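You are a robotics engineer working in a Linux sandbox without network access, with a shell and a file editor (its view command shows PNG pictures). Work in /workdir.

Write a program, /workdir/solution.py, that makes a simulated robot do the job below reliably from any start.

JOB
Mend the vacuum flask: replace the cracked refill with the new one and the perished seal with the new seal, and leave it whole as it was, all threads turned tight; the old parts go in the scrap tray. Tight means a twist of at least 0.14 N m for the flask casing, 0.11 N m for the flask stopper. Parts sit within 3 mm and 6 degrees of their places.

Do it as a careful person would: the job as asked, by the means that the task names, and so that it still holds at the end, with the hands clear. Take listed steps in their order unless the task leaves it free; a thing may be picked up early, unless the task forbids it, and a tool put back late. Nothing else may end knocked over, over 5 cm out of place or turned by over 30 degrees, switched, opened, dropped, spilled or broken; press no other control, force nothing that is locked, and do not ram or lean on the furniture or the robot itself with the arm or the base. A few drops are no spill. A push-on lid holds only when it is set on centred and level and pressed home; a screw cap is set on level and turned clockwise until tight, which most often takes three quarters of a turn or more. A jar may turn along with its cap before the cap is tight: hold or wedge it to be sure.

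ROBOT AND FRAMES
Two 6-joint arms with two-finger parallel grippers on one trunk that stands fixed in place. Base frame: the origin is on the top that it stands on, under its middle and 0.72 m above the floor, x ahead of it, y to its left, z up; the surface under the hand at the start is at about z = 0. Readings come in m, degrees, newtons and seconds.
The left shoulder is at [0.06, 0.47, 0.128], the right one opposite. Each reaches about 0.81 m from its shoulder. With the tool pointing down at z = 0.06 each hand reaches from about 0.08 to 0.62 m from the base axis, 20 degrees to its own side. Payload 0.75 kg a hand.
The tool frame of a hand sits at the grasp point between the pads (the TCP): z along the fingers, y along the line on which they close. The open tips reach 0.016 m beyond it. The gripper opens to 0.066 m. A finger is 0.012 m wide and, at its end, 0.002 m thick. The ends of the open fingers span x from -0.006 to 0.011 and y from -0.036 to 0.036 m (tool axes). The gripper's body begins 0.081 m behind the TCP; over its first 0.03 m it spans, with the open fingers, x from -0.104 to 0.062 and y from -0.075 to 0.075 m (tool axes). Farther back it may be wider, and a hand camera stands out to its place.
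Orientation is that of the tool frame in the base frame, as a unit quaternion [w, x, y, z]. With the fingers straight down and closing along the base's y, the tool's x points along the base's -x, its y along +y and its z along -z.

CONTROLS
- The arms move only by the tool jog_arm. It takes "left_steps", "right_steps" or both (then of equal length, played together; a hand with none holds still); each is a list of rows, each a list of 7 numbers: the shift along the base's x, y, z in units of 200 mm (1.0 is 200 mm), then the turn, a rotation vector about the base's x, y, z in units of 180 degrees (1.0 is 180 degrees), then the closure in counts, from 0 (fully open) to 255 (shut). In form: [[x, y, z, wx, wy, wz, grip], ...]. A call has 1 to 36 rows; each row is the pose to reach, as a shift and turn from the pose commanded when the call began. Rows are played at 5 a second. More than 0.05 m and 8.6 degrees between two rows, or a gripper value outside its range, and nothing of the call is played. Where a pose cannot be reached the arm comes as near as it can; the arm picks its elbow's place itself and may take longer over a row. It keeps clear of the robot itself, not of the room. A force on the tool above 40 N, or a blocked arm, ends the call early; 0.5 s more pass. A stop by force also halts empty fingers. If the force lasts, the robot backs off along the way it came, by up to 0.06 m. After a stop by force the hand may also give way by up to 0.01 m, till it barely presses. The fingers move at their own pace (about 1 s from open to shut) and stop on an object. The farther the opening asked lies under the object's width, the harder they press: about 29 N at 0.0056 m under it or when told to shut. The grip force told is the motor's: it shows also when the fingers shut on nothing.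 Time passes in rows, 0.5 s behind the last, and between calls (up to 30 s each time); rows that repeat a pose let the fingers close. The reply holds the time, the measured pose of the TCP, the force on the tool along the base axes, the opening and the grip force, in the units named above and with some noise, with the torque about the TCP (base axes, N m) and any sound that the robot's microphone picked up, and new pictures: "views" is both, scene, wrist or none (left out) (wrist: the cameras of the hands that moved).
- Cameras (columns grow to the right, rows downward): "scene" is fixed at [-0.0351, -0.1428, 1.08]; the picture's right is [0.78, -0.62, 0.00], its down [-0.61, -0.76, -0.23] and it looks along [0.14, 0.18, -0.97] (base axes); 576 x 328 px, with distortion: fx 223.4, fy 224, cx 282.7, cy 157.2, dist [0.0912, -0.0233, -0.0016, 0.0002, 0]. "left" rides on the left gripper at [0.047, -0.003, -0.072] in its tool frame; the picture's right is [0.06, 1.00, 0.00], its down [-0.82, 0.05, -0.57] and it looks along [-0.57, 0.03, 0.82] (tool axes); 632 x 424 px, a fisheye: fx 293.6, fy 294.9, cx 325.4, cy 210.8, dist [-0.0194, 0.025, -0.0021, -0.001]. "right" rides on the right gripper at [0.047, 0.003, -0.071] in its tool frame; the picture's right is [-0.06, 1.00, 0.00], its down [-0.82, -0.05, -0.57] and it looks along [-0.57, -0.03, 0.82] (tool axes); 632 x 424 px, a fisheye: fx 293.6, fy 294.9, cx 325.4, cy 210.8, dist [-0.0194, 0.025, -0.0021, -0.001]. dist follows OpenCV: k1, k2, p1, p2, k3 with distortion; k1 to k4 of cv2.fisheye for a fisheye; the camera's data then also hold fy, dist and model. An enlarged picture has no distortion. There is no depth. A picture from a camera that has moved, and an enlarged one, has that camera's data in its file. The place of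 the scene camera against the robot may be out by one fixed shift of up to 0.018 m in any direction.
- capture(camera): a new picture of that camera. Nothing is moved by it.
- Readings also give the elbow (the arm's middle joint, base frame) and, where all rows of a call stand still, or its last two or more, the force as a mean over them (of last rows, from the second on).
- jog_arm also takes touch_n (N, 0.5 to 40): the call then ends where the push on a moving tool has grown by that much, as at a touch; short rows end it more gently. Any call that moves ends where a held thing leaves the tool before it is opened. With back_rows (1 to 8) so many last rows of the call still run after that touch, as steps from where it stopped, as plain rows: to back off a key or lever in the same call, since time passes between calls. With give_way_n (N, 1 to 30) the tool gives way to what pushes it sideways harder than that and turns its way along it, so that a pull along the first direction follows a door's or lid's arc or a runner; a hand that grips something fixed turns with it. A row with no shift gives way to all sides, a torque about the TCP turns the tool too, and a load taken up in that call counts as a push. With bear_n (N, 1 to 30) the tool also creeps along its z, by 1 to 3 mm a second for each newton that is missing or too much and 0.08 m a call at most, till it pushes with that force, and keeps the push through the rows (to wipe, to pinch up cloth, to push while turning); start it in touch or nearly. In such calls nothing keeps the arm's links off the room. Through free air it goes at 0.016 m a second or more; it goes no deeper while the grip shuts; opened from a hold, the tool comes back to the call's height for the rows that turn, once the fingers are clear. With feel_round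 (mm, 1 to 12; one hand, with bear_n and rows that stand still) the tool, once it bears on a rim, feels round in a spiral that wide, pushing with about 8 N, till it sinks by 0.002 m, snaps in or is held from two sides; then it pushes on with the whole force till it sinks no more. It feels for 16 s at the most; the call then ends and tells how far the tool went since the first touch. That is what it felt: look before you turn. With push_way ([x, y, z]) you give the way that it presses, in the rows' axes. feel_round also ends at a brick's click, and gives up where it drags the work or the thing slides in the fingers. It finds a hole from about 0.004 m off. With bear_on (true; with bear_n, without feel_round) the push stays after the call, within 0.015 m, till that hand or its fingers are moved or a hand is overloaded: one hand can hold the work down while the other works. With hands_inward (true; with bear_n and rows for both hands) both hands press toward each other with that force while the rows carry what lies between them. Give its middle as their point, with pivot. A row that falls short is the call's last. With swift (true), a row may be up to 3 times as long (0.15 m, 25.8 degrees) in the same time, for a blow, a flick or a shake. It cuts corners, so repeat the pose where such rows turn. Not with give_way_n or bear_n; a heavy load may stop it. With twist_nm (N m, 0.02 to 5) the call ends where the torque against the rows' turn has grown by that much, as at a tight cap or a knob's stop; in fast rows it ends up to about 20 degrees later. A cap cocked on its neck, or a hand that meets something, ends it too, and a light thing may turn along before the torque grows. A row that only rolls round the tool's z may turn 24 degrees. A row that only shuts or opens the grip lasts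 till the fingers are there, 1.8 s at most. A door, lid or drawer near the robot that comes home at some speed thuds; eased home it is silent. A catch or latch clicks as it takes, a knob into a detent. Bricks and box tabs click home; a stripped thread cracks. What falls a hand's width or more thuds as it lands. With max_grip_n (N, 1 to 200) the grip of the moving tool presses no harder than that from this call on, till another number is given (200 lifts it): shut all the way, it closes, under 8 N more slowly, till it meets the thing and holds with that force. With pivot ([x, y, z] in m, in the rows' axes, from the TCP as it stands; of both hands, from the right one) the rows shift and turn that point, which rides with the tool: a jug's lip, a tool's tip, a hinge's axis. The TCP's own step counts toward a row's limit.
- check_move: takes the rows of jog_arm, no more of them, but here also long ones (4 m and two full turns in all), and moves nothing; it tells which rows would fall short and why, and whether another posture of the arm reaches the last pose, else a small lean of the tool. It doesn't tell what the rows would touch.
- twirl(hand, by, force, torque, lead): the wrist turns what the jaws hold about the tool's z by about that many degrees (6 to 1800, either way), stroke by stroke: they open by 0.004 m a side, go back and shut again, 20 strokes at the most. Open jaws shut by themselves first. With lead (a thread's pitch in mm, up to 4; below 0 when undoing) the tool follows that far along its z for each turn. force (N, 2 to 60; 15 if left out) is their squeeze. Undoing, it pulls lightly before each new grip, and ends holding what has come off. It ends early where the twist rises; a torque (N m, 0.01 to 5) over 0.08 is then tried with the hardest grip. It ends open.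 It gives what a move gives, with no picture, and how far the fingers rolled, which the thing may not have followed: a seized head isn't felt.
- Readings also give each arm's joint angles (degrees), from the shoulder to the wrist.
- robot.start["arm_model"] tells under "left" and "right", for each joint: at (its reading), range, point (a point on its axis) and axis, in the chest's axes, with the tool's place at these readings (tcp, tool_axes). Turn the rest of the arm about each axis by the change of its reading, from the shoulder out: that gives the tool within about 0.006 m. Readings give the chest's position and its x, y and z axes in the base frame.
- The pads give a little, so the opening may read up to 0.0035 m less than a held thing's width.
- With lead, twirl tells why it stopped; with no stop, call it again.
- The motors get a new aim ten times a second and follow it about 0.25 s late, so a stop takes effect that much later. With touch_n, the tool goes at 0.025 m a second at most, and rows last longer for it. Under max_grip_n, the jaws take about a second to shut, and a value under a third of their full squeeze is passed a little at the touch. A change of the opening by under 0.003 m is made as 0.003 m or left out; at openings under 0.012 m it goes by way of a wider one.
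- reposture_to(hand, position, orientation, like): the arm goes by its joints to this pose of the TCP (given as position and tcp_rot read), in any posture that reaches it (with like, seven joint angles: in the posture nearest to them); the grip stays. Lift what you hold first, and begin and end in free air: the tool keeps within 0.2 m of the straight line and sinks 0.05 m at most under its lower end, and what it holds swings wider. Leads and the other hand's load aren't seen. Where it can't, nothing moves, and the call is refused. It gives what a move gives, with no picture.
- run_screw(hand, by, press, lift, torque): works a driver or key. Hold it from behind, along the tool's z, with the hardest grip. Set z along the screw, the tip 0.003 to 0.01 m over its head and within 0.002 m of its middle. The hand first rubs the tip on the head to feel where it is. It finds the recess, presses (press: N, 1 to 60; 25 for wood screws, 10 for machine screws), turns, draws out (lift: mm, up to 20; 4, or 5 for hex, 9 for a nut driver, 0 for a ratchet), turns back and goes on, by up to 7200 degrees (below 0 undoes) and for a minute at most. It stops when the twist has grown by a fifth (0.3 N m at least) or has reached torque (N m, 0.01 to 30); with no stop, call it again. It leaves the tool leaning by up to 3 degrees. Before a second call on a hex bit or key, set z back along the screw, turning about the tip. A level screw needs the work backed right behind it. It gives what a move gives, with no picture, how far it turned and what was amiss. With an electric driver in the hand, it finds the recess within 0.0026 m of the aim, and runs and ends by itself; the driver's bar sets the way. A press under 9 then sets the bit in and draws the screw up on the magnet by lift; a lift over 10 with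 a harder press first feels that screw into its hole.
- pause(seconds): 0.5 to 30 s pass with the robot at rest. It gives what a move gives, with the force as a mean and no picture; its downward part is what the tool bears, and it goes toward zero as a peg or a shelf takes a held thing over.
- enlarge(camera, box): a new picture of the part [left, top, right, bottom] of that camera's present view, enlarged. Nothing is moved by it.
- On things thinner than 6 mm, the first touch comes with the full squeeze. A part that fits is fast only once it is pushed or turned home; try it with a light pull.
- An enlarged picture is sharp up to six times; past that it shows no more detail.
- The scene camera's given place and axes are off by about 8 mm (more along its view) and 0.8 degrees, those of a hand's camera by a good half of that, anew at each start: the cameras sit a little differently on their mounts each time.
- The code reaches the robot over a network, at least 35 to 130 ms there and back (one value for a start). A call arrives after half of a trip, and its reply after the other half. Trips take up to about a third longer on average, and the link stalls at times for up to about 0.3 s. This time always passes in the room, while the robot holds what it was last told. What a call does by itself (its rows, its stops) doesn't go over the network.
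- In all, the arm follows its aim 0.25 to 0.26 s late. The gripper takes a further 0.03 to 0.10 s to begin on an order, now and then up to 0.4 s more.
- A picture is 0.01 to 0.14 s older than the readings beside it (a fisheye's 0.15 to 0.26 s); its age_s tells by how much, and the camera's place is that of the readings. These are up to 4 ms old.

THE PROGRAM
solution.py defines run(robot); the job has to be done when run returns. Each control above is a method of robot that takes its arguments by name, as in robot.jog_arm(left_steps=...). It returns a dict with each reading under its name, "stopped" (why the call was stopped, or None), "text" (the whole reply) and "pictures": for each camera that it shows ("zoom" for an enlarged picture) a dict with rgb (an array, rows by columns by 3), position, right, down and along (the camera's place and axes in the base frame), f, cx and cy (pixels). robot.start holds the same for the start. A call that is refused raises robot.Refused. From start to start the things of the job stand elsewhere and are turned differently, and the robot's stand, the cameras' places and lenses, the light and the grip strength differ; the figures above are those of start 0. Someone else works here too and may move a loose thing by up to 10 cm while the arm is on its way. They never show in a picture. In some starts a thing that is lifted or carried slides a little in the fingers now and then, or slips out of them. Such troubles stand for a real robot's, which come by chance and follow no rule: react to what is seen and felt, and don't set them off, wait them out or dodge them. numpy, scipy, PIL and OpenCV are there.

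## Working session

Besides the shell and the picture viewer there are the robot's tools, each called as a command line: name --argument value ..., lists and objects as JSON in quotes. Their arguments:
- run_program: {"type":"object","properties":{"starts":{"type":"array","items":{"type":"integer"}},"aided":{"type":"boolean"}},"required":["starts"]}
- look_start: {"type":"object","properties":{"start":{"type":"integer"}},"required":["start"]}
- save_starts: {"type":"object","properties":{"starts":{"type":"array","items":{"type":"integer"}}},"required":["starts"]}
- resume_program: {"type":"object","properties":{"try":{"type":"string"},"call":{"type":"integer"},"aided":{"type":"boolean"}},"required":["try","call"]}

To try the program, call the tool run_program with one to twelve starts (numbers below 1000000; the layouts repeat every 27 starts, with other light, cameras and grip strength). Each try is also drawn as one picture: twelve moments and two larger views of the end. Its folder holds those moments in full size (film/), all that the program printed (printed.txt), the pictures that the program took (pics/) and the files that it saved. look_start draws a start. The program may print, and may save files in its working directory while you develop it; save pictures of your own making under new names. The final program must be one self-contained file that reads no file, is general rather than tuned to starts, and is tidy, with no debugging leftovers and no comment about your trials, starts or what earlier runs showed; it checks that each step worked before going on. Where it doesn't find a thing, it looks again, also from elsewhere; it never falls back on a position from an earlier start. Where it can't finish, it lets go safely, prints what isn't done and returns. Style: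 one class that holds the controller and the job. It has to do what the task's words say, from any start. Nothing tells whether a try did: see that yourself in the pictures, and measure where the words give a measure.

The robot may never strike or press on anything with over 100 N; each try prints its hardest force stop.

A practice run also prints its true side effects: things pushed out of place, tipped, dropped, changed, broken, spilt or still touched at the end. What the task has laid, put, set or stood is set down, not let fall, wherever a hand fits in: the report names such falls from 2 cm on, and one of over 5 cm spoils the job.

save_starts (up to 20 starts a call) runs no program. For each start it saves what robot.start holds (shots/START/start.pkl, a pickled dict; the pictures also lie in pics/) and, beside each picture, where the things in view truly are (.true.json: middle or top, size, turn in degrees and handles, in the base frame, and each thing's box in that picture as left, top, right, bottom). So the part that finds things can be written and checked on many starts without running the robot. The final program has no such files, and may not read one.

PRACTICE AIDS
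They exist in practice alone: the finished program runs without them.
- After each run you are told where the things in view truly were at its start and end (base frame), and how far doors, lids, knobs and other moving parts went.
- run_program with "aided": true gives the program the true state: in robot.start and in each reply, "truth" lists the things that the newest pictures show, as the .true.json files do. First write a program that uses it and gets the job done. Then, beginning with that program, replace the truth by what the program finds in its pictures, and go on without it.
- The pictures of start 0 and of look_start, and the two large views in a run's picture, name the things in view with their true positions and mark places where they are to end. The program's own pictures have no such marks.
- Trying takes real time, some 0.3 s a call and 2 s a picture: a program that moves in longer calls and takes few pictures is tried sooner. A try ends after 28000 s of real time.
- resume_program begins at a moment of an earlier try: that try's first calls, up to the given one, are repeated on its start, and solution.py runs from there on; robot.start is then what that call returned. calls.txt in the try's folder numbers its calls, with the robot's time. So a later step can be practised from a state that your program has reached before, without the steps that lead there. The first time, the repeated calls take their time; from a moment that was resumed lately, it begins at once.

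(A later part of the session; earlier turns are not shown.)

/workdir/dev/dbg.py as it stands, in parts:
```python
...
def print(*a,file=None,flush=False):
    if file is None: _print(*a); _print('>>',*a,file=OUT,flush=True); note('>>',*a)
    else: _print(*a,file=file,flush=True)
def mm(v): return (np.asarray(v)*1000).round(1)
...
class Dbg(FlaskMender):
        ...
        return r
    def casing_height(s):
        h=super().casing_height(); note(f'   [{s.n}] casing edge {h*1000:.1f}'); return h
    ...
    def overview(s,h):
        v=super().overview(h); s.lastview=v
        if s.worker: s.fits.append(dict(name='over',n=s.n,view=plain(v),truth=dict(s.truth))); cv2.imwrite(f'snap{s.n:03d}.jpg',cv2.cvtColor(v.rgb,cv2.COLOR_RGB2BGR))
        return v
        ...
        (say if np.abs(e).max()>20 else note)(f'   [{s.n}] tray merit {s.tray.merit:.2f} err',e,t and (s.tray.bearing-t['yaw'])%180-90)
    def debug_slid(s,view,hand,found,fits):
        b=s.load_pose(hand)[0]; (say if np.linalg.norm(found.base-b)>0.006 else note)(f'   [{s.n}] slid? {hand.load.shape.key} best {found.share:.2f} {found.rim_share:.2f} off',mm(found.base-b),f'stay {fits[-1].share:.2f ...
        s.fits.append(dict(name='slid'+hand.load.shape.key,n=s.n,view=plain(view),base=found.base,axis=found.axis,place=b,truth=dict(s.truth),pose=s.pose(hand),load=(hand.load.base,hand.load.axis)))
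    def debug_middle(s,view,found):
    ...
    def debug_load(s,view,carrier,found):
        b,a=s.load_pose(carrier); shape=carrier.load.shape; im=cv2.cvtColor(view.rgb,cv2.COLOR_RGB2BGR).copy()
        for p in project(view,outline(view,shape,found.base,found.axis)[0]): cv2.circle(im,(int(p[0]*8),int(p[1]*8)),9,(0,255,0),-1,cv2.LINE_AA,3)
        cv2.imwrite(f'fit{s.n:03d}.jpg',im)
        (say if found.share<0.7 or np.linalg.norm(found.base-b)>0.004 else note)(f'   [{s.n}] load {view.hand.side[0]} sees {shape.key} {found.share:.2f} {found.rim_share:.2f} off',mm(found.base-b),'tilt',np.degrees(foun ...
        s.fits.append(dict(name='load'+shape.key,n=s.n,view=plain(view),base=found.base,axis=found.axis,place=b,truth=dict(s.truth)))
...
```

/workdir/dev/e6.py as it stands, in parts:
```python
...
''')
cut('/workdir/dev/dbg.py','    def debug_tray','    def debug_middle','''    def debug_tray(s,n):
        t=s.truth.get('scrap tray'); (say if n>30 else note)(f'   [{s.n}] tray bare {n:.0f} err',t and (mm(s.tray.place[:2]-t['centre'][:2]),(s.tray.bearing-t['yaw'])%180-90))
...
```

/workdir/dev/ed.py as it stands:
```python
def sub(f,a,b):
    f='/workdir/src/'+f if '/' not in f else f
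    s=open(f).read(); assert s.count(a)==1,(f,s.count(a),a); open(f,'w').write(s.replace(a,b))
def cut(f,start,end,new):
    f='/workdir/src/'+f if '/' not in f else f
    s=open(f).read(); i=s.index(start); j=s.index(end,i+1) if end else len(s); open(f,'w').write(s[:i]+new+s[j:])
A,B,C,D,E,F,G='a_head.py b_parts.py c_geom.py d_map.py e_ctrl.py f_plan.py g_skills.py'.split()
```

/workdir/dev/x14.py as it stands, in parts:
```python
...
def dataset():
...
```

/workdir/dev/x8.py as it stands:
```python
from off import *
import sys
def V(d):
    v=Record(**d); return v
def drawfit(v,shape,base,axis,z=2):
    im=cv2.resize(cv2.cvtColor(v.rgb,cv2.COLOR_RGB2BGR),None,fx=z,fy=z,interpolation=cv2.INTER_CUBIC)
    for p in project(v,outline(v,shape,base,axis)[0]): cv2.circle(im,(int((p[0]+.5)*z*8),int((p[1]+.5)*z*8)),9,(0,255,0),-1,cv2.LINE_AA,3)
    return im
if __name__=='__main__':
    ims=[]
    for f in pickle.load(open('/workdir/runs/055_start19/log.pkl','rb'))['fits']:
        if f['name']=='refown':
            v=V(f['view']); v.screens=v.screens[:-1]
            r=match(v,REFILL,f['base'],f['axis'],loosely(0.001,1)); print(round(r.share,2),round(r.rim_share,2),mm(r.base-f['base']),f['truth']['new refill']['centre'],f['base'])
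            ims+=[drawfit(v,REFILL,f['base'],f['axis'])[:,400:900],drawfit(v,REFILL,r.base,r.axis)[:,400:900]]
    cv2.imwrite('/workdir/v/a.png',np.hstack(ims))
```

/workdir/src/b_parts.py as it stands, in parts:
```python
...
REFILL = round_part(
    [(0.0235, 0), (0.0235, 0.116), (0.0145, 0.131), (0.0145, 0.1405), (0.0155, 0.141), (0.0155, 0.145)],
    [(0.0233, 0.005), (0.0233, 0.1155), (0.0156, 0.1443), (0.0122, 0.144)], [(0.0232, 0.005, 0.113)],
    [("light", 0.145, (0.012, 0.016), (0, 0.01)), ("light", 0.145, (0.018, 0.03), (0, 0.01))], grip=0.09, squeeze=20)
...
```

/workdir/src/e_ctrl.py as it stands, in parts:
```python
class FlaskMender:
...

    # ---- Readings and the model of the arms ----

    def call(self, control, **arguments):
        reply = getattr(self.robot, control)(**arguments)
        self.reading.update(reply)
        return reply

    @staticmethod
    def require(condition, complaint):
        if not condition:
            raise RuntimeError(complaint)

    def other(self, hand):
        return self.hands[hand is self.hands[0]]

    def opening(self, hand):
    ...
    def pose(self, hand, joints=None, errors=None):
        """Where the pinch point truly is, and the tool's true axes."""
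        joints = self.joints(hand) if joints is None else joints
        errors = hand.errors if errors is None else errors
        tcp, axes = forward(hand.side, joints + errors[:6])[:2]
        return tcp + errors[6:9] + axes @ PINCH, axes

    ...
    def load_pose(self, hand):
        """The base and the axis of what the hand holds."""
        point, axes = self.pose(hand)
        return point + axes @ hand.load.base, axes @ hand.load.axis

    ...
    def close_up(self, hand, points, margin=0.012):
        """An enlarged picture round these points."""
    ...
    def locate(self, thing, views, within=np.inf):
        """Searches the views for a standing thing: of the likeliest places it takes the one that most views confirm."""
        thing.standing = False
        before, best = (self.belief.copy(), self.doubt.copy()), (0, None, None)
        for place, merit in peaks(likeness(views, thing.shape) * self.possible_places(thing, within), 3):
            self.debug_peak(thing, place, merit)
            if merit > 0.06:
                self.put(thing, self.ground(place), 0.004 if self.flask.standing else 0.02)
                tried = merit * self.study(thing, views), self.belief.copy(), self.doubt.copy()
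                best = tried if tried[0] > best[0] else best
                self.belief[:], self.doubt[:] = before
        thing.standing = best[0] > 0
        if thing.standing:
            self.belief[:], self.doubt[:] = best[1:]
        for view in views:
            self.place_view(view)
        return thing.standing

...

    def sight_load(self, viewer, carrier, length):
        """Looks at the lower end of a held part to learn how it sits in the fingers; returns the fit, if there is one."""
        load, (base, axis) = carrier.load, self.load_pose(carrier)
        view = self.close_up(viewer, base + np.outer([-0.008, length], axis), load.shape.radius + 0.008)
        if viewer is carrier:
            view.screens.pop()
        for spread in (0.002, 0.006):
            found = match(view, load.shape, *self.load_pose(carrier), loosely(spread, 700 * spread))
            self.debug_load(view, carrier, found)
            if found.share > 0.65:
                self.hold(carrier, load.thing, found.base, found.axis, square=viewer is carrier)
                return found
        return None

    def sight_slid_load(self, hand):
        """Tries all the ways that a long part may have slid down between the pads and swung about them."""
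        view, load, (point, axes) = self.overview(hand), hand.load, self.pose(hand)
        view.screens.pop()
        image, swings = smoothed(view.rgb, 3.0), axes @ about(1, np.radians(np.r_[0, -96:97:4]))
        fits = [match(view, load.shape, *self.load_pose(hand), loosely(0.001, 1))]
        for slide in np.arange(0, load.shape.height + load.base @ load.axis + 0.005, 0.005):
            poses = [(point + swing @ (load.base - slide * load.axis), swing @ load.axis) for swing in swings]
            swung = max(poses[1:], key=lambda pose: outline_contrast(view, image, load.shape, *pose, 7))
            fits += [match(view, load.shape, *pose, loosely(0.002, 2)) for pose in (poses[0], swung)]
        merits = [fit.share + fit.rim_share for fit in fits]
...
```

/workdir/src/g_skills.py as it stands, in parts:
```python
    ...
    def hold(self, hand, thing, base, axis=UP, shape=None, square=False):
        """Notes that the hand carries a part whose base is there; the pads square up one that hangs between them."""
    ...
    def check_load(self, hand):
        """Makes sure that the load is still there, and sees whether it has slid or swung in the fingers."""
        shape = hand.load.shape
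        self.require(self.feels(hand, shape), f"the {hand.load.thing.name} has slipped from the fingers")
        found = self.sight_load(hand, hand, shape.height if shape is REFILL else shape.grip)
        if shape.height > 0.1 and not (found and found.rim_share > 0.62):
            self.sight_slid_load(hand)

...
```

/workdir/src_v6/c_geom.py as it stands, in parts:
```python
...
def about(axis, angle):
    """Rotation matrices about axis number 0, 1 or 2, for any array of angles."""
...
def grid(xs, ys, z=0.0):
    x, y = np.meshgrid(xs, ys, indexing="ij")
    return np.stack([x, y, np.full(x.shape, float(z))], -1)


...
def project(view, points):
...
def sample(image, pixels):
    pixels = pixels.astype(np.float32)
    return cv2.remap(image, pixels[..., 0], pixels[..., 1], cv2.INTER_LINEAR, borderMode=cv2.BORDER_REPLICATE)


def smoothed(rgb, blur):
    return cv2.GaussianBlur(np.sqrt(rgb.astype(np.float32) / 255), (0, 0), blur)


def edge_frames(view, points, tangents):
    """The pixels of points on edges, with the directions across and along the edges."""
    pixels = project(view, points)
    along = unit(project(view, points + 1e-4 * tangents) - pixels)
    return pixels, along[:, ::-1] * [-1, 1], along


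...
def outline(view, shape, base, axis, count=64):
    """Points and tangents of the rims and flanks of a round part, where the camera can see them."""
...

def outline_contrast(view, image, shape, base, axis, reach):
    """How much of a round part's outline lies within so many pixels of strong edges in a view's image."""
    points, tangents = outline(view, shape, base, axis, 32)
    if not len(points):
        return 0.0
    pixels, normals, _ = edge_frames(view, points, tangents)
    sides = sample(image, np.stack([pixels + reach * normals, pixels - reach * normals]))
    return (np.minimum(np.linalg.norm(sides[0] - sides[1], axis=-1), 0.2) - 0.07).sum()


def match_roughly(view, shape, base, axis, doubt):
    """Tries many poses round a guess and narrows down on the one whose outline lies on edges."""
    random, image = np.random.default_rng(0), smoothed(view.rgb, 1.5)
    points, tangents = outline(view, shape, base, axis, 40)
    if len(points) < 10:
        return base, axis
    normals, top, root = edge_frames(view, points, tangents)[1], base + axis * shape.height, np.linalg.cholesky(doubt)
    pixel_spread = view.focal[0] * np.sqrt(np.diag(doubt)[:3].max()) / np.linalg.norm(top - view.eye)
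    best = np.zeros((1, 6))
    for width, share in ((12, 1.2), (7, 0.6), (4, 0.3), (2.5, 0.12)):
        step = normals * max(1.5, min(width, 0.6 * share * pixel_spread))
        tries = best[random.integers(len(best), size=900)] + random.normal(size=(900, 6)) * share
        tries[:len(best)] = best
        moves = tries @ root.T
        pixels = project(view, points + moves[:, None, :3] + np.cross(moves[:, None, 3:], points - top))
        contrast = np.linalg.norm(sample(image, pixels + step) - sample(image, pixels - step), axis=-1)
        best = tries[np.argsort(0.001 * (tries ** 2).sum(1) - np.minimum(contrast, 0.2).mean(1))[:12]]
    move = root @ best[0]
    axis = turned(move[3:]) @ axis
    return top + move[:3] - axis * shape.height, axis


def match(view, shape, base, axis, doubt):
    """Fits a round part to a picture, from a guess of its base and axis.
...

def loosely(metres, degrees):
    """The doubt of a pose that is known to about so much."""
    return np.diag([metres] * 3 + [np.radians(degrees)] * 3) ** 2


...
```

```bash
cd /workdir/dev; python3 - <<'E'
from ed import *
cut(C,"def outline_contrast","def match_roughly","")
sub(C,"def loosely(metres","""def match_held(view, shape, point, axes, base, axis):
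    \"\"\"Fits a part in the fingers, however it has slid between the pads and swung about them.

    The pinch is at that point with those axes; the part's base and axis were last seen so in the tool's axes.
    \"\"\"
    image, guesses = smoothed(view.rgb, 1.2), []
    moves = grid(np.arange(-0.004, 0.0041, 0.001), np.arange(-0.01, 0.01, 0.001)).reshape(-1, 3)[:, :2]
    for swing in axes @ about(1, np.radians(np.r_[-96:-30:4, -30:30:2, 30:97:4])):
        way = swing @ axis
        shifts = moves @ [np.cross(axes[:, 1], way), way]
        for slide in np.arange(0.005, max(shape.height + base @ axis, 0.006), 0.02):
            start = point + swing @ base - slide * way
            points, tangents = outline(view, shape, start, way, 32)
            if len(points) > 10:
                pixels, step = project(view, points + shifts[:, None]), 2 * edge_frames(view, points, tangents)[1]
                contrast = np.linalg.norm(sample(image, pixels + step) - sample(image, pixels - step), axis=-1)
                merit = (np.minimum(contrast, 0.2) - 0.06) @ np.where(np.abs(tangents @ way) < 0.5, 1, 0.3)
                guesses.append((-merit.max(), start + shifts[merit.argmax()], way))
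    guesses = [(0, point + axes @ base, axes @ axis), *sorted(guesses, key=lambda guess: guess[0])[:30]]
    fits = [match(view, shape, start, way, loosely(0.001, 0.7)) for _, start, way in guesses]
    for fit in fits:
        fit.merit = fit.share + fit.rim_share - 20 * abs((fit.base - point) @ np.cross(axes[:, 1], fit.axis))
    fits[0].merit += 0.15
    return max(fits, key=lambda fit: fit.merit)


def loosely(metres""")
cut(E,"    def sight_load","    def casing_height",'''    def sight_load(self, viewer, carrier, length):
        """Looks at the lower end of a held part to learn how it sits in the fingers; true if it is about as expected."""
        load, (base, axis), own = carrier.load, self.load_pose(carrier), viewer is carrier
        view = self.close_up(viewer, base + np.outer([-0.008, length], axis), load.shape.radius + 0.008)
        if own:
            view.screens.pop()
        for spread in [0.002] if own else [0.002, 0.006]:
            found = match(view, load.shape, *self.load_pose(carrier), loosely(spread, 700 * spread))
            self.debug_load(view, carrier, found)
            if found.share > 0.65 and found.rim_share > 0.62 * own:
                self.hold(carrier, load.thing, found.base, found.axis, square=own)
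                return True
        return False

    def sight_slid_load(self, hand):
        """Looks for a part that may have slid or swung in the fingers."""
        view, load = self.overview(hand), hand.load
        view.screens.pop()
        found = match_held(view, load.shape, *self.pose(hand), load.base, load.axis)
        self.debug_slid(view, hand, found)
        if found.merit > 1.15:
            self.hold(hand, load.thing, found.base, found.axis, square=True)

''')
cut(G,"        found = self.sight_load(hand, hand","    @staticmethod",'''        if not self.sight_load(hand, hand, shape.height if shape is REFILL else shape.grip):
            self.sight_slid_load(hand)

''')
cut('/workdir/dev/dbg.py',"    def debug_slid","        s.fits.append(dict(name='slid'",'''    def debug_slid(s,view,hand,found):
        b,a=s.load_pose(hand); (say if np.linalg.norm(found.base-b)>0.005 or found.merit<1.2 else note)(f'   [{s.n}] slid? {hand.load.shape.key} best {found.share:.2f} {found.rim_share:.2f} {found.merit:.2f} off',mm(found.base-b),'swing %.0f'%np.degrees(np.arccos(min(1,a@found.axis))))
''')
sub('/workdir/dev/dbg.py',"(say if found.share<0.7 or np.linalg.norm(found.base-b)>0.004 else note)","(say if view.hand is not carrier and (found.share<0.7 or np.linalg.norm(found.base-b)>0.005) else note)")
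sub(E,"if merit > 0.06:","if merit > 0.09:")
E
cat > x15.py <<'E'
from x14 import *
for tag,v,shape,p,a,B,A in dataset():
    base=np.array([0,((B-p)@a)[1],shape.grip-shape.aside[2]]); axis=np.array([0,0,-1.0])
    sw=lambda x:np.degrees(np.arctan2(*(x@a)[[0,2]]*[1,-1]))
    f=match_held(v,shape,p,a,base,axis)
    if f.merit<1.3 or abs(sw(f.axis)-sw(A))>2 or abs((f.base-B)@A)>0.003: print(f'{tag:34s} {f.merit:.2f} s{sw(f.axis)-sw(A):.0f} z{1000*(f.base-B)@A:.0f}')
E
python3 x15.py
```

```text
060 REFILL 72 table                1.26 s-0 z0
060 REFILL 55 table                1.26 s-2 z-0
060 REFILL 55 foot                 1.25 s-1 z-0
054_19 CASING 379 tz21 tilt0       1.76 s0 z-16
054_19 CASING 426 tz18 tilt0       1.83 s0 z-32
054_19 CASING 471 tz19 tilt0       1.81 s0 z-53
054_19 REFILL 559 tz20 tilt0       1.36 s-1 z-9
054_19 REFILL 605 tz19 tilt1       1.63 s-1 z-19
054_19 REFILL 611 tz13 tilt0       1.64 s-1 z-19
056_19 REFILL 419 tz19 tilt1       1.36 s0 z-16
056_19 REFILL 425 tz17 tilt1       1.35 s0 z-16
056_19 REFILL 461 tz17 tilt1       1.39 s0 z-24
056_19 CASING 548 tz20 tilt0       1.74 s0 z-24
057_19 REFILL 622 tz57 tilt2       1.45 s-1 z-4
058_13 REFILL 470 tz79 tilt10      1.45 s10 z10
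058_13 REFILL 480 tz82 tilt9       1.39 s8 z9
058_13 REFILL 490 tz80 tilt8       1.41 s7 z9
058_13 REFILL 504 tz66 tilt8       1.26 s7 z9
058_13 REFILL 509 tz37 tilt9       1.27 s7 z9
```

```bash
cd /workdir; ls src dev | head -150; wc -l src/*; cat dev/m.sh; cat dev/full.py
```

```text
dev:
args.py
bot.py
cal1.py
cal2.py
cal3.py
dbg.py
det.py
e1.py
e10.py
e11.py
e12.py
e13.py
e14.py
e15.py
e2.py
e3.py
e4.py
e5.py
e6.py
e7.py
e8.py
e9.py
ed.py
fit.py
full.py
jt.py
kin.py
lg.py
lib.py
m.sh
m2.sh
mk.sh
o.sh
off.py
pics.sh
plan.py
q.py
rims.py
rz.py
s6.py
s6b.py
st.py
t.py
t1.py
t_drop.py
t_inhand.py
t_knock.py
t_knock2.py
t_ref.py
t_slid.py
t_slide.py
t_slide2.py
tc.py
tray2.py
tray3.py
tray4.py
tt.py
ws.py
x1.py
x10.py
x11.py
x12.py
x13.py
x14.py
x15.py
x2.py
x3.py
x4.py
x5.py
x6.py
x7.py
x8.py
x9.py

src:
a_head.py
b_parts.py
c_geom.py
d_map.py
e_ctrl.py
f_plan.py
g_skills.py
    54 src/a_head.py
    82 src/b_parts.py
   323 src/c_geom.py
   123 src/d_map.py
   577 src/e_ctrl.py
   111 src/f_plan.py
   616 src/g_skills.py
  1886 total
#!/bin/bash
cd /workdir; cat src/*.py dev/dbg.py "$@" > solution.py; python3 -m pyflakes solution.py 2>/dev/null; python3 -c "import ast;ast.parse(open('/workdir/solution.py').read())"
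def main(s):
    s.mend()
```

```bash
cd /workdir; cat src/a_head.py src/b_parts.py src/c_geom.py
```

```text
"""Mends the vacuum flask with two arms.

The hand on the side of the spare parts (the worker) handles things from above;
the hand on the side of the scrap tray (the holder) steadies the foot and takes
the old parts away. Things are found in the pictures of the hand cameras, and
each close look also refines a model of where the hands truly are.
"""
from itertools import takewhile
from types import SimpleNamespace as Record

import cv2
import numpy as np
from scipy.optimize import least_squares
from scipy.spatial import ConvexHull
from scipy.spatial.distance import cdist
from scipy.spatial.transform import Rotation

UP = np.array([0.0, 0.0, 1.0])
OPEN, SHUT = 0, 255

# ---- The robot (metres; points of a hand are in its tool frame) ----

SHOULDER = {"left": np.array([0.06, 0.47, 0.128]), "right": np.array([0.06, -0.47, 0.128])}
JOINT_SIGN = {"left": np.array([-1, 1, 1, -1, 1, -1]), "right": np.ones(6)}
JOINT_LOW = np.radians([-170, -100, 38, -165, -100, -168])
JOINT_HIGH = np.radians([170, 66, 168, 165, 122, 168])
# How far a joint's command may lead it either way before friction lets it follow.
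JOINT_PLAY = np.radians([0.14, 0.38, 0.27, 0.16, 0.16, 0.12])
UPPER_ARM, ELBOW_KINK = np.hypot(0.3, 0.05955), np.arctan2(0.05955, 0.3)
FOREARM, WRIST_TO_TCP = 0.3, 0.1997
WIDEST = 0.066
FINGERTIPS = np.array([0.0025, 0.0, 0.016])
PINCH = np.array([0.001, 0.0, 0.016])
CAMERA_AT = {"left": np.array([0.0472, -0.0028, -0.0715]), "right": np.array([0.0472, 0.0028, -0.0715])}
CAMERA_AXES = {
    "left": np.array([[0.06, 0.9982, 0.0], [-0.8174, 0.0492, -0.574], [-0.573, 0.0344, 0.8188]]).T,
    "right": np.array([[-0.06, 0.9982, 0.0], [-0.8174, -0.0492, -0.574], [-0.573, -0.0344, 0.8188]]).T,
}
# Corners of a finger from its tip; the first five lie on the outline that the camera sees.
FINGER = 1e-3 * np.array([
    [14.05, 23.15, -46.7], [5, 1.6, 0], [5, 0, 0], [-5, 0, 0], [-21.9, 4.8, -46.5],
    [-5, 1.6, 0], [33, 31, -58], [33, 6, -58], [-31, 31, -58], [-31, 5, -58], [33, 31, -85], [-31, 5, -85]])
# Balls (x, y, z, radius) that cover one finger, and the rest of the hand.
FINGER_BALLS = 1e-3 * np.array([
    [2.5, 2, 10, 6], [3, 6, -4, 11], [4, 11, -24, 18], [-12, 17, -45, 18], [20, 17, -45, 18], [0, 17, -68, 22]])
HAND_BALLS = 1e-3 * np.array([
    [0, -55, -88, 26], [0, -20, -88, 26], [0, 20, -88, 26], [0, 55, -88, 26], [53, 0, -85, 17],
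    [-80, 0, -120, 36], [-45, 0, -120, 25], [0, 0, -120, 38], [0, 0, -160, 38], [0, 0, -200, 42]])
POST_RADIUS, POST_HEIGHT = 0.055, 0.08
SHAFT_FOOT, SHAFT_WAY, SHAFT_RADIUS = np.array([0.0, 0.0, 0.06]), np.array([-0.287, 0.0, 0.958]), 0.03
# Usual size of an arm's errors: six joint offsets, a shift of its base, a turn of its camera.
ERROR_SIZE = np.r_[np.radians([1.5, 0.8, 0.8, 3, 3, 2]), [0.004] * 3, np.radians([0.5] * 3)]

ERROR_DRIFT = np.r_[np.radians([0.1, 0.15, 0.15, 0.35, 0.35, 0.35]), [0.0004] * 3, np.radians([0.02] * 3)]

# ---- The parts ----


def round_part(profile, rims, flanks=(), marks=(), grip=0.0, squeeze=200, wall=0.0):
    """A turned part, measured from the middle of its base.

    profile: its outer (radius, height) from the base up; rims: (radius, height) of its visible edges;
    flanks: (radius, from, to) of its straight sides; marks: (tone, height, ring, other ring), where
    the first ring of radii has more of that tone than the other one when it is seen from above.
    It is taken at the height grip: across its body or, as a seal stays round so, by its wall to that depth.
    """
    radius = max(radius for radius, _ in profile)
    return Record(profile=profile, rims=rims, flanks=flanks, marks=marks, radius=radius, height=profile[-1][1],
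                  grip=grip, squeeze=squeeze, aside=np.array([0, 0.0155 * bool(wall), wall]),
                  gape=0.022 if wall else WIDEST, stand_back=0.03 if profile[-1][0] > 0.03 else 0.0,
                  widths=(0.0015, 0.014) if wall else (2 * radius - 0.005, 2 * radius + 0.002))


def ring_seal(colour):
    marks = [(colour, 0.012, (0.013, 0.019), other) for other in ((0, 0.009), (0.023, 0.03))]
    return round_part([(0.0205, 0), (0.0205, 0.012)], [(0.0205, 0), (0.0203, 0.0118), (0.0115, 0.012)],
                      marks=marks, grip=0.012, squeeze=15, wall=0.006)


NEW_SEAL, OLD_SEAL = ring_seal("pale"), ring_seal("brown")
REFILL = round_part(
    [(0.0235, 0), (0.0235, 0.116), (0.0145, 0.131), (0.0145, 0.1405), (0.0155, 0.141), (0.0155, 0.145)],
    [(0.0233, 0.005), (0.0233, 0.1155), (0.0156, 0.1443), (0.0122, 0.144)], [(0.0232, 0.005, 0.113)],
    [("light", 0.145, (0.012, 0.016), (0, 0.01)), ("light", 0.145, (0.018, 0.03), (0, 0.01))], grip=0.09, squeeze=20)
# The casing keeps its stopper and its cup on throughout.
CASING = round_part(
    [(0.031, 0), (0.031, 0.179)],
    [(0.031, 0.0003), (0.031, 0.07), (0.031, 0.1), (0.031, 0.131), (0.0307, 0.1787)], [(0.031, 0.001, 0.176)],
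    [("red", 0.006, (0, 0.031), (0.045, 0.06)), ("pale", 0.179, (0, 0.03), (0.04, 0.055))], grip=0.111)

# The flask at each stage: whole, without its casing, without the seal as well, and its foot alone.
FLASK = round_part(
    [(0.031, 0), (0.031, 0.203)],
    [(0.0312, 0.0005), (0.031, 0.024), (0.031, 0.094), (0.031, 0.124), (0.031, 0.155), (0.0307, 0.2027)],
    [(0.0312, 0.001, 0.023), (0.031, 0.025, 0.2)],
    [("red", 0.03, (0, 0.031), (0.045, 0.06)), ("pale", 0.203, (0, 0.03), (0.04, 0.055))], grip=0.135)
BODY = [(0.031, 0), (0.031, 0.024), (0.0265, 0.0245), (0.0265, 0.036), (0.0235, 0.0365), (0.0235, 0.128), (0.0145, 0.143)]
SEALED = round_part(
    BODY + [(0.0145, 0.149), (0.0205, 0.1495), (0.0205, 0.161)],
    [(0.0306, 0.024), (0.0235, 0.1275), (0.0205, 0.149), (0.0203, 0.1608), (0.0115, 0.161)], [(0.0235, 0.04, 0.126)],
    [("light", 0.161, ring, (0, 0.01)) for ring in ((0.013, 0.019), (0.022, 0.03))], grip=0.161, wall=0.005)
UNSEALED = round_part(
    BODY + [(0.0145, 0.1525), (0.0155, 0.153), (0.0155, 0.157)],
    [(0.0233, 0.1275), (0.0156, 0.1563), (0.0122, 0.156)], [(0.0232, 0.04, 0.125)],
    [("light", 0.157, ring, (0, 0.01)) for ring in ((0.012, 0.016), (0.018, 0.03))], grip=0.157, wall=0.005)
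FOOT = round_part(
    [(0.029, 0), (0.031, 0.002), (0.031, 0.024), (0.0269, 0.0245), (0.0269, 0.036)],
    [(0.029, 0.0002), (0.0306, 0.024), (0.0261, 0.0357), (0.0245, 0.036)], [(0.0311, 0.003, 0.022), (0.0269, 0.025, 0.034)],
    [("light", 0.024, (0.04, 0.055), (0, 0.029))], grip=0.01)
# Heights over the base of the foot.
SOCKET_FLOOR, CASING_SEAT, THREAD_START, SEAL_SEAT = 0.012, 0.024, 0.03, 0.149

# Each thing's name and shape, and the shape that the flask has with it.
THINGS = [("flask", FLASK, None), ("casing", CASING, FLASK), ("new refill", REFILL, UNSEALED),
          ("new seal", NEW_SEAL, SEALED), ("cracked refill", REFILL, UNSEALED), ("perished seal", OLD_SEAL, SEALED)]
TRAY_SIZE, TRAY_RIM, TRAY_FLOOR = np.array([0.23, 0.15]), 0.03, 0.004

# ---- The room ----

MAP_CORNER, MAP_CELL, MAP_SHAPE = np.array([-0.35, -0.65]), 0.0025, (380, 520)
CLUTTER_HEIGHT, SAFE_HEIGHT = 0.27, 0.32
# Where the left hand looks from (x, y, bearing, dip); the right hand's stations mirror these.
STATIONS = [(0.14, 0.11, -90, 72), (0.14, 0.15, -90, 90), (0.05, 0.24, -20, 95), (0.14, 0.27, -90, 90),
            (0.28, 0.22, 0, 88), (0.22, 0.4, -90, 90)]
MORE_STATIONS = [(0.1, 0.33, -60, 90), (0.2, 0.13, -40, 90), (0.3, 0.35, -130, 90), (0.12, 0.2, -130, 85)]

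# ---- The job ----

HOVER, LIFTED = 0.015, 0.29
ANY_DIP = (90, 75, 60, 50)
MOVING_RISK = 0.7
# How the holder takes a part of the flask from the side.
FOOT_HOLD = Record(shape=FOOT, base=0.0, height=0.013, dip=30, past=0.004)
REFILL_HOLD = Record(shape=REFILL, base=SOCKET_FLOOR, height=0.08, dip=10, past=0.004)
# Degrees that the casing turns with each grip; the twists (N m) at which it is tight, and surely home.
STROKE, TIGHT, HOME_TWIST = 70, 0.14, 0.38

# ---- Geometry ----

def unit(vector):
    vector = np.asarray(vector, float)
    return vector / (np.linalg.norm(vector, axis=-1, keepdims=True) + 1e-12)


def turned(rotation_vector):
    return Rotation.from_rotvec(rotation_vector).as_matrix()


def turn_between(start, end):
    """The rotation vector, in base axes, that takes one attitude to the other."""
    return Rotation.from_matrix(end @ start.T).as_rotvec()


def poses_between(start, end, metres, radians):
    """Even steps from one pose (a place and axes) to another, none longer than so much."""
    shift, turn = end[0] - start[0], turn_between(start[1], end[1])
    count = int(max(np.linalg.norm(shift) / metres, np.linalg.norm(turn) / radians)) + 1
    return [(start[0] + shift * k / count, turned(turn * k / count) @ start[1]) for k in range(1, count + 1)]


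def about(axis, angle):
    """Rotation matrices about axis number 0, 1 or 2, for any array of angles."""
    angle = np.asarray(angle, float)
    i, j = (axis + 1) % 3, (axis + 2) % 3
    matrix = np.zeros(angle.shape + (3, 3))
    matrix[..., axis, axis] = 1
    matrix[..., i, i] = matrix[..., j, j] = np.cos(angle)
    matrix[..., j, i], matrix[..., i, j] = np.sin(angle), -np.sin(angle)
    return matrix


def attitude(bearing, dip=90):
    """The tool's axes with the fingers toward a bearing and so many degrees below the level."""
    return about(2, np.radians(bearing)) @ about(1, np.radians(90 + np.asarray(dip, float)))


def toward(bearing):
    return about(2, np.radians(bearing))[..., 0]


def bearing_of(vector):
    return np.degrees(np.arctan2(vector[..., 1], vector[..., 0]))


def across(axis):
    """Two unit vectors at right angles to an axis and to each other."""
    first = unit(np.cross(axis, [1, 0, 0] if abs(axis[0]) < 0.9 else [0, 1, 0]))
    return first, np.cross(axis, first)


def grid(xs, ys, z=0.0):
    x, y = np.meshgrid(xs, ys, indexing="ij")
    return np.stack([x, y, np.full(x.shape, float(z))], -1)


def gap_to_prism(sideways, points, height):
    """The distance of points from an upright prism, given their distance from it in plan."""
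    above = points[..., 2] - height
    return np.hypot(np.maximum(sideways, 0), np.maximum(above, 0)) + np.minimum(np.maximum(sideways, above), 0)


def gap_to_cylinder(points, middle, radius, height):
    return gap_to_prism(np.linalg.norm(points[..., :2] - middle[:2], axis=-1) - radius, points, height)


def risk_of(gap):
    """How unwelcome a clearance is: nothing from 3 cm on, 1 at 1 cm."""
    return (np.maximum(0.03 - gap, 0) / 0.02) ** 3


def apart(one, other):
    """The distance between places in plan."""
    return np.linalg.norm((one - other)[..., :2], axis=-1)


def closure_for(width):
    return round(SHUT * (1 - width / WIDEST))


def forward(side, joints):
    """The TCP, the tool's axes, the elbow and the wrist at these joint angles."""
    q = np.moveaxis(joints * JOINT_SIGN[side], -1, 0)
    swing = about(2, q[0])
    elbow = SHOULDER[side] + (swing @ about(1, q[1] + ELBOW_KINK))[..., 2] * UPPER_ARM
    forearm = swing @ about(1, q[1] + q[2])
    wrist = elbow + forearm[..., 2] * FOREARM
    axes = forearm @ about(2, q[3]) @ about(1, q[4]) @ about(2, q[5])
    return wrist + axes[..., 2] * WRIST_TO_TCP, axes, elbow, wrist


def inverse(side, tcp, axes, forearm_roll=0.0):
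    """Joint angles for a pose, with the forearm's roll nearest to the given one; NaN out of reach."""
    wrist = tcp - axes[..., 2] * WRIST_TO_TCP - SHOULDER[side]
    swing = np.arctan2(wrist[..., 1], wrist[..., 0])
    cosine = ((wrist ** 2).sum(-1) - UPPER_ARM ** 2 - FOREARM ** 2) / (2 * UPPER_ARM * FOREARM)
    bend = np.arccos(np.where(np.abs(cosine) <= 1, cosine, np.nan))
    lean = (np.arctan2(np.hypot(wrist[..., 0], wrist[..., 1]), wrist[..., 2])
            - np.arctan2(FOREARM * np.sin(bend), UPPER_ARM + FOREARM * np.cos(bend)))
    m = np.swapaxes(about(2, swing) @ about(1, lean + bend), -1, -2) @ axes
    roll = forearm_roll * JOINT_SIGN[side][3]
    s = np.where(m[..., 0, 2] * np.cos(roll) + m[..., 1, 2] * np.sin(roll) >= 0, 1, -1)
    return JOINT_SIGN[side] * np.stack([
        swing, lean - ELBOW_KINK, bend + ELBOW_KINK, np.arctan2(s * m[..., 1, 2], s * m[..., 0, 2]),
        s * np.arccos(np.clip(m[..., 2, 2], -1, 1)), np.arctan2(s * m[..., 2, 1], -s * m[..., 2, 0])], -1)


# ---- Pictures ----

def make_view(picture):
    """A picture with its lens; the camera's place and axes are filled in by whoever knows them."""
    return Record(rgb=picture["rgb"], focal=np.array([picture["f"], picture.get("fy", picture["f"])]),
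                  centre=np.array([picture["cx"], picture["cy"]]),
                  fisheye=picture["dist"] if picture.get("model") == "fisheye" else None,
                  eye=None, axes=None, screens=[])


def project(view, points):
    local = (points - view.eye) @ view.axes
    if view.fisheye is None:
        return local[..., :2] / np.maximum(local[..., 2:], 1e-4) * view.focal + view.centre
    off_axis = np.linalg.norm(local[..., :2], axis=-1, keepdims=True) + 1e-12
    angle = np.arctan2(off_axis, local[..., 2:])
    bent = angle * np.polyval([*view.fisheye[3::-1], 1], np.minimum(angle, 1.5) ** 2)
    return local[..., :2] / off_axis * bent * view.focal + view.centre


def in_sight(view, points):
    """Which points lie in the picture and are not behind the hand's own fingers."""
    pixels, rays = project(view, points), points - view.eye
    seen = ((pixels > 3) & (pixels < np.array(view.rgb.shape[1::-1]) - 4)).all(-1)
    seen &= unit(rays) @ view.axes[:, 2] > 0.5
    for faces in view.screens:
        rate = rays @ faces[:, :3].T + 1e-12
        crossing = -(faces[:, :3] @ view.eye + faces[:, 3]) / rate
        seen &= np.where(rate < 0, crossing, 0).max(-1) > np.where(rate > 0, crossing, 1).min(-1).clip(max=1)
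    return seen


def sample(image, pixels):
    pixels = pixels.astype(np.float32)
    return cv2.remap(image, pixels[..., 0], pixels[..., 1], cv2.INTER_LINEAR, borderMode=cv2.BORDER_REPLICATE)


def smoothed(rgb, blur):
    return cv2.GaussianBlur(np.sqrt(rgb.astype(np.float32) / 255), (0, 0), blur)


def edge_frames(view, points, tangents):
    """The pixels of points on edges, with the directions across and along the edges."""
    pixels = project(view, points)
    along = unit(project(view, points + 1e-4 * tangents) - pixels)
    return pixels, along[:, ::-1] * [-1, 1], along


def nearest_edges(image, pixels, normals, along, reach):
    """The way along each normal to the likeliest edge, and that edge's contrast."""
    steps = np.arange(-reach - 1, reach + 1.01, 0.5)
    line = pixels[:, None] + steps[:, None] * normals[:, None]
    profile = sum(sample(image, line + k * along[:, None]) for k in range(-2, 3)) / 5
    slope, steps = np.linalg.norm(profile[:, 4:] - profile[:, :-4], axis=-1), steps[2:-2]
    before, here, after = slope[:, :-2], slope[:, 1:-1], slope[:, 2:]
    merit = np.minimum(here, 0.12 + 0.1 * here) * np.exp(-0.5 * (steps[1:-1] / (0.7 * reach)) ** 2)
    merit *= (here >= before) & (here > after)
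    best = np.arange(len(pixels)), merit.argmax(1)
    shift = 0.5 * (before - after)[best] / np.minimum((before - 2 * here + after)[best], -1e-9)
    return steps[1:-1][best[1]] + 0.5 * np.clip(shift, -1, 1), np.where(merit[best] > 0, here[best], 0)


def outline(view, shape, base, axis, count=64):
    """Points and tangents of the rims and flanks of a round part, where the camera can see them."""
    u, v = across(axis)
    eye = view.eye - base
    facing = np.arctan2(eye @ v, eye @ u)
    angles = facing + (np.arange(count) + 0.5) * 2 * np.pi / count
    spokes = np.outer(np.cos(angles), u) + np.outer(np.sin(angles), v)
    points = [radius * spokes + z * axis for radius, z in shape.rims]
    tangents = [np.cross(axis, spokes)] * len(points)
    for radius, low, high in shape.flanks:
        heights = np.arange(low + 0.001, high, 0.002)
        half = np.arccos(min(1.0, radius / np.hypot(eye @ u, eye @ v)))
        for angle in (facing - half, facing + half) if half > 0.3 else ():
            points.append(radius * (np.cos(angle) * u + np.sin(angle) * v) + np.outer(heights, axis))
            tangents.append(np.tile(axis, (len(heights), 1)))
    points, tangents = np.vstack(points), np.vstack(tangents)
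    way = np.r_[np.arange(0.001, 0.02, 0.001), np.arange(0.02, 0.22, 0.002)]
    rays = points[:, None] + unit(eye - points)[:, None] * way[:, None]
    z = rays @ axis
    radii, heights = np.array(shape.profile).T
    inside = np.hypot(rays @ u, rays @ v) < np.interp(z, heights, radii) - 0.0005
    covered = (inside & (z > heights[0] + 0.0005) & (z < heights[-1] - 0.0005)).any(1)
    seen = ~covered & in_sight(view, points + base)
    return points[seen] + base, tangents[seen]


def match_roughly(view, shape, base, axis, doubt):
    """Tries many poses round a guess and narrows down on the one whose outline lies on edges."""
    random, image = np.random.default_rng(0), smoothed(view.rgb, 1.5)
    points, tangents = outline(view, shape, base, axis, 40)
    if len(points) < 10:
        return base, axis
    normals, top, root = edge_frames(view, points, tangents)[1], base + axis * shape.height, np.linalg.cholesky(doubt)
    pixel_spread = view.focal[0] * np.sqrt(np.diag(doubt)[:3].max()) / np.linalg.norm(top - view.eye)
    best = np.zeros((1, 6))
    for width, share in ((12, 1.2), (7, 0.6), (4, 0.3), (2.5, 0.12)):
        step = normals * max(1.5, min(width, 0.6 * share * pixel_spread))
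        tries = best[random.integers(len(best), size=900)] + random.normal(size=(900, 6)) * share
        tries[:len(best)] = best
        moves = tries @ root.T
        pixels = project(view, points + moves[:, None, :3] + np.cross(moves[:, None, 3:], points - top))
        contrast = np.linalg.norm(sample(image, pixels + step) - sample(image, pixels - step), axis=-1)
        best = tries[np.argsort(0.001 * (tries ** 2).sum(1) - np.minimum(contrast, 0.2).mean(1))[:12]]
    move = root @ best[0]
    axis = turned(move[3:]) @ axis
    return top + move[:3] - axis * shape.height, axis


def match(view, shape, base, axis, doubt):
    """Fits a round part to a picture, from a guess of its base and axis.

    The doubt of the guess, and that of the result, is a covariance of the part's top
    and of a small turn about it. The shares tell how much of the outline, and of the rims, lies on edges.
    """
    base, axis = match_roughly(view, shape, base, axis, doubt)
    image, damping = smoothed(view.rgb, 0.8), np.linalg.inv(doubt)
    for reach in (6, 4, 3, 2, 2):
        points, tangents = outline(view, shape, base, axis)
        if len(points) < 20:
            return Record(base=base, axis=axis, share=0.0, rim_share=0.0)
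        pixels, normals, along = edge_frames(view, points, tangents)
        miss, contrast = nearest_edges(image, pixels, normals, along, reach)
        top, found = base + axis * shape.height, contrast > 0.025
        slide = np.stack([((project(view, points + 1e-5 * e) - pixels) * normals).sum(1) for e in np.eye(3)], 1) / 1e-5
        effect, step = np.hstack([slide, np.cross(points - top, slide)]), np.zeros(6)
        for _ in range(6):
            weight = found / (1 + ((miss - effect @ step) / max(0.6, reach / 4)) ** 2)
            knowledge = effect.T @ (effect * weight[:, None]) / 4
            step = np.linalg.solve(knowledge + damping, effect.T @ (miss * weight) / 4)
        axis = turned(step[3:]) @ axis
        base = top + step[:3] - axis * shape.height
    ray = top - view.eye
    depth = ray * (0.00015 + 0.2 * np.linalg.norm(ray) / view.focal[0]) / shape.radius
    doubt = np.linalg.inv(knowledge + 0.01 * damping) + loosely(0.0002, 0.17)
    doubt[:3, :3] += np.outer(depth, depth)
    slack = np.maximum(1.2, 0.0003 * np.linalg.norm(slide, axis=1))
    on_edge, rims = found & (np.abs(miss - effect @ step) < slack), np.abs(tangents @ axis) < 0.5
    return Record(base=base, axis=axis, top=base + axis * shape.height, doubt=doubt,
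                  share=on_edge.mean(), rim_share=on_edge[rims].sum() / max(rims.sum(), 8))


def match_fallen(view, shape, middle, axis):
    """Fits a round part that lies on its side, with its middle at a known height."""
    found = match(view, shape, middle - axis * shape.height / 2, axis, loosely(0.008, 4))
    ray = found.base + found.axis * shape.height / 2 - view.eye
    depth = (middle[2] - view.eye[2]) / ray[2]
    return Record(middle=view.eye + ray * depth, axis=unit(found.axis * [1, 1, 0]), share=found.share - abs(depth - 1))


def match_held(view, shape, point, axes, base, axis):
    """Fits a part in the fingers, however it has slid between the pads and swung about them.

    The pinch is at that point with those axes; the part's base and axis were last seen so in the tool's axes.
    """
    image, guesses = smoothed(view.rgb, 1.2), []
    moves = grid(np.arange(-0.004, 0.0041, 0.001), np.arange(-0.01, 0.01, 0.001)).reshape(-1, 3)[:, :2]
    for swing in axes @ about(1, np.radians(np.r_[-96:-30:4, -30:30:2, 30:97:4])):
        way = swing @ axis
        shifts = moves @ [np.cross(axes[:, 1], way), way]
        for slide in np.arange(0.005, max(shape.height + base @ axis, 0.006), 0.02):
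            start = point + swing @ base - slide * way
            points, tangents = outline(view, shape, start, way, 32)
            if len(points) > 10:
                pixels, step = project(view, points + shifts[:, None]), 2 * edge_frames(view, points, tangents)[1]
                contrast = np.linalg.norm(sample(image, pixels + step) - sample(image, pixels - step), axis=-1)
                merit = (np.minimum(contrast, 0.2) - 0.06) @ np.where(np.abs(tangents @ way) < 0.5, 1, 0.3)
                guesses.append((-merit.max(), start + shifts[merit.argmax()], way))
    guesses = [(0, point + axes @ base, axes @ axis), *sorted(guesses, key=lambda guess: guess[0])[:30]]
    fits = [match(view, shape, start, way, loosely(0.001, 0.7)) for _, start, way in guesses]
    for fit in fits:
        fit.merit = fit.share + fit.rim_share - 20 * abs((fit.base - point) @ np.cross(axes[:, 1], fit.axis))
    fits[0].merit += 0.15
    return max(fits, key=lambda fit: fit.merit)


def loosely(metres, degrees):
    """The doubt of a pose that is known to about so much."""
    return np.diag([metres] * 3 + [np.radians(degrees)] * 3) ** 2


def find_fingertips(view, opening):
    """The point between the fingertips as a view in tool axes shows it, and how well the fingers fit."""
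    points, tangents = [], []
    for side in (-1, 1):
        corners = (FINGER + [0, opening / 2, 0]) * [1, side, 1]
        for start, end, shares in ((1, 0, np.linspace(0.03, 0.5, 12)), (2, 3, np.linspace(0.12, 0.88, 8)),
                                   (3, 4, np.linspace(0.03, 0.7, 14))):
            edge = corners[end] - corners[start]
            points.append(corners[start] + np.outer(shares, edge))
            tangents.append(np.tile(unit(edge) * side * (-1 if start == 1 else 1), (len(shares), 1)))
    points, tangents = np.vstack(points), np.vstack(tangents)
    image, zoom = smoothed(view.rgb, 0.8), view.focal[0] / 293
    tries = FINGERTIPS + 1.2e-3 * (np.indices((31, 31, 31)).reshape(3, -1).T - 15)
    step = 2 * zoom * edge_frames(view, points + FINGERTIPS, tangents)[1]
    pixels, grey = project(view, points + tries[:, None]), image.mean(-1)
    merit = np.clip(sample(grey, pixels + step) - sample(grey, pixels - step), -0.1, 0.15).mean(1)

    def placed(x, corners=points):
        return (corners + 1e-3 * x[:3] - view.eye) @ turned([0.01 * x[3], 0, 0.01 * x[4]]) + view.eye

    def misses(x):
        return np.r_[((project(view, placed(x)) - edges) * normals).sum(1)[contrast > 0.04], 0.5 * x[3:]]

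    x = np.r_[1e3 * tries[merit.argmax()], 0, 0]
    for reach in (4, 2.5, 2):
        pixels, normals, along = edge_frames(view, placed(x), tangents)
        miss, contrast = nearest_edges(image, pixels, normals, along, reach * zoom)
        edges = pixels + miss[:, None] * normals
        x = least_squares(misses, x, loss="cauchy", f_scale=0.5).x
    return placed(x, np.zeros(3)), (np.abs(misses(x)[:-2]) < 0.7).sum() / len(points)
```

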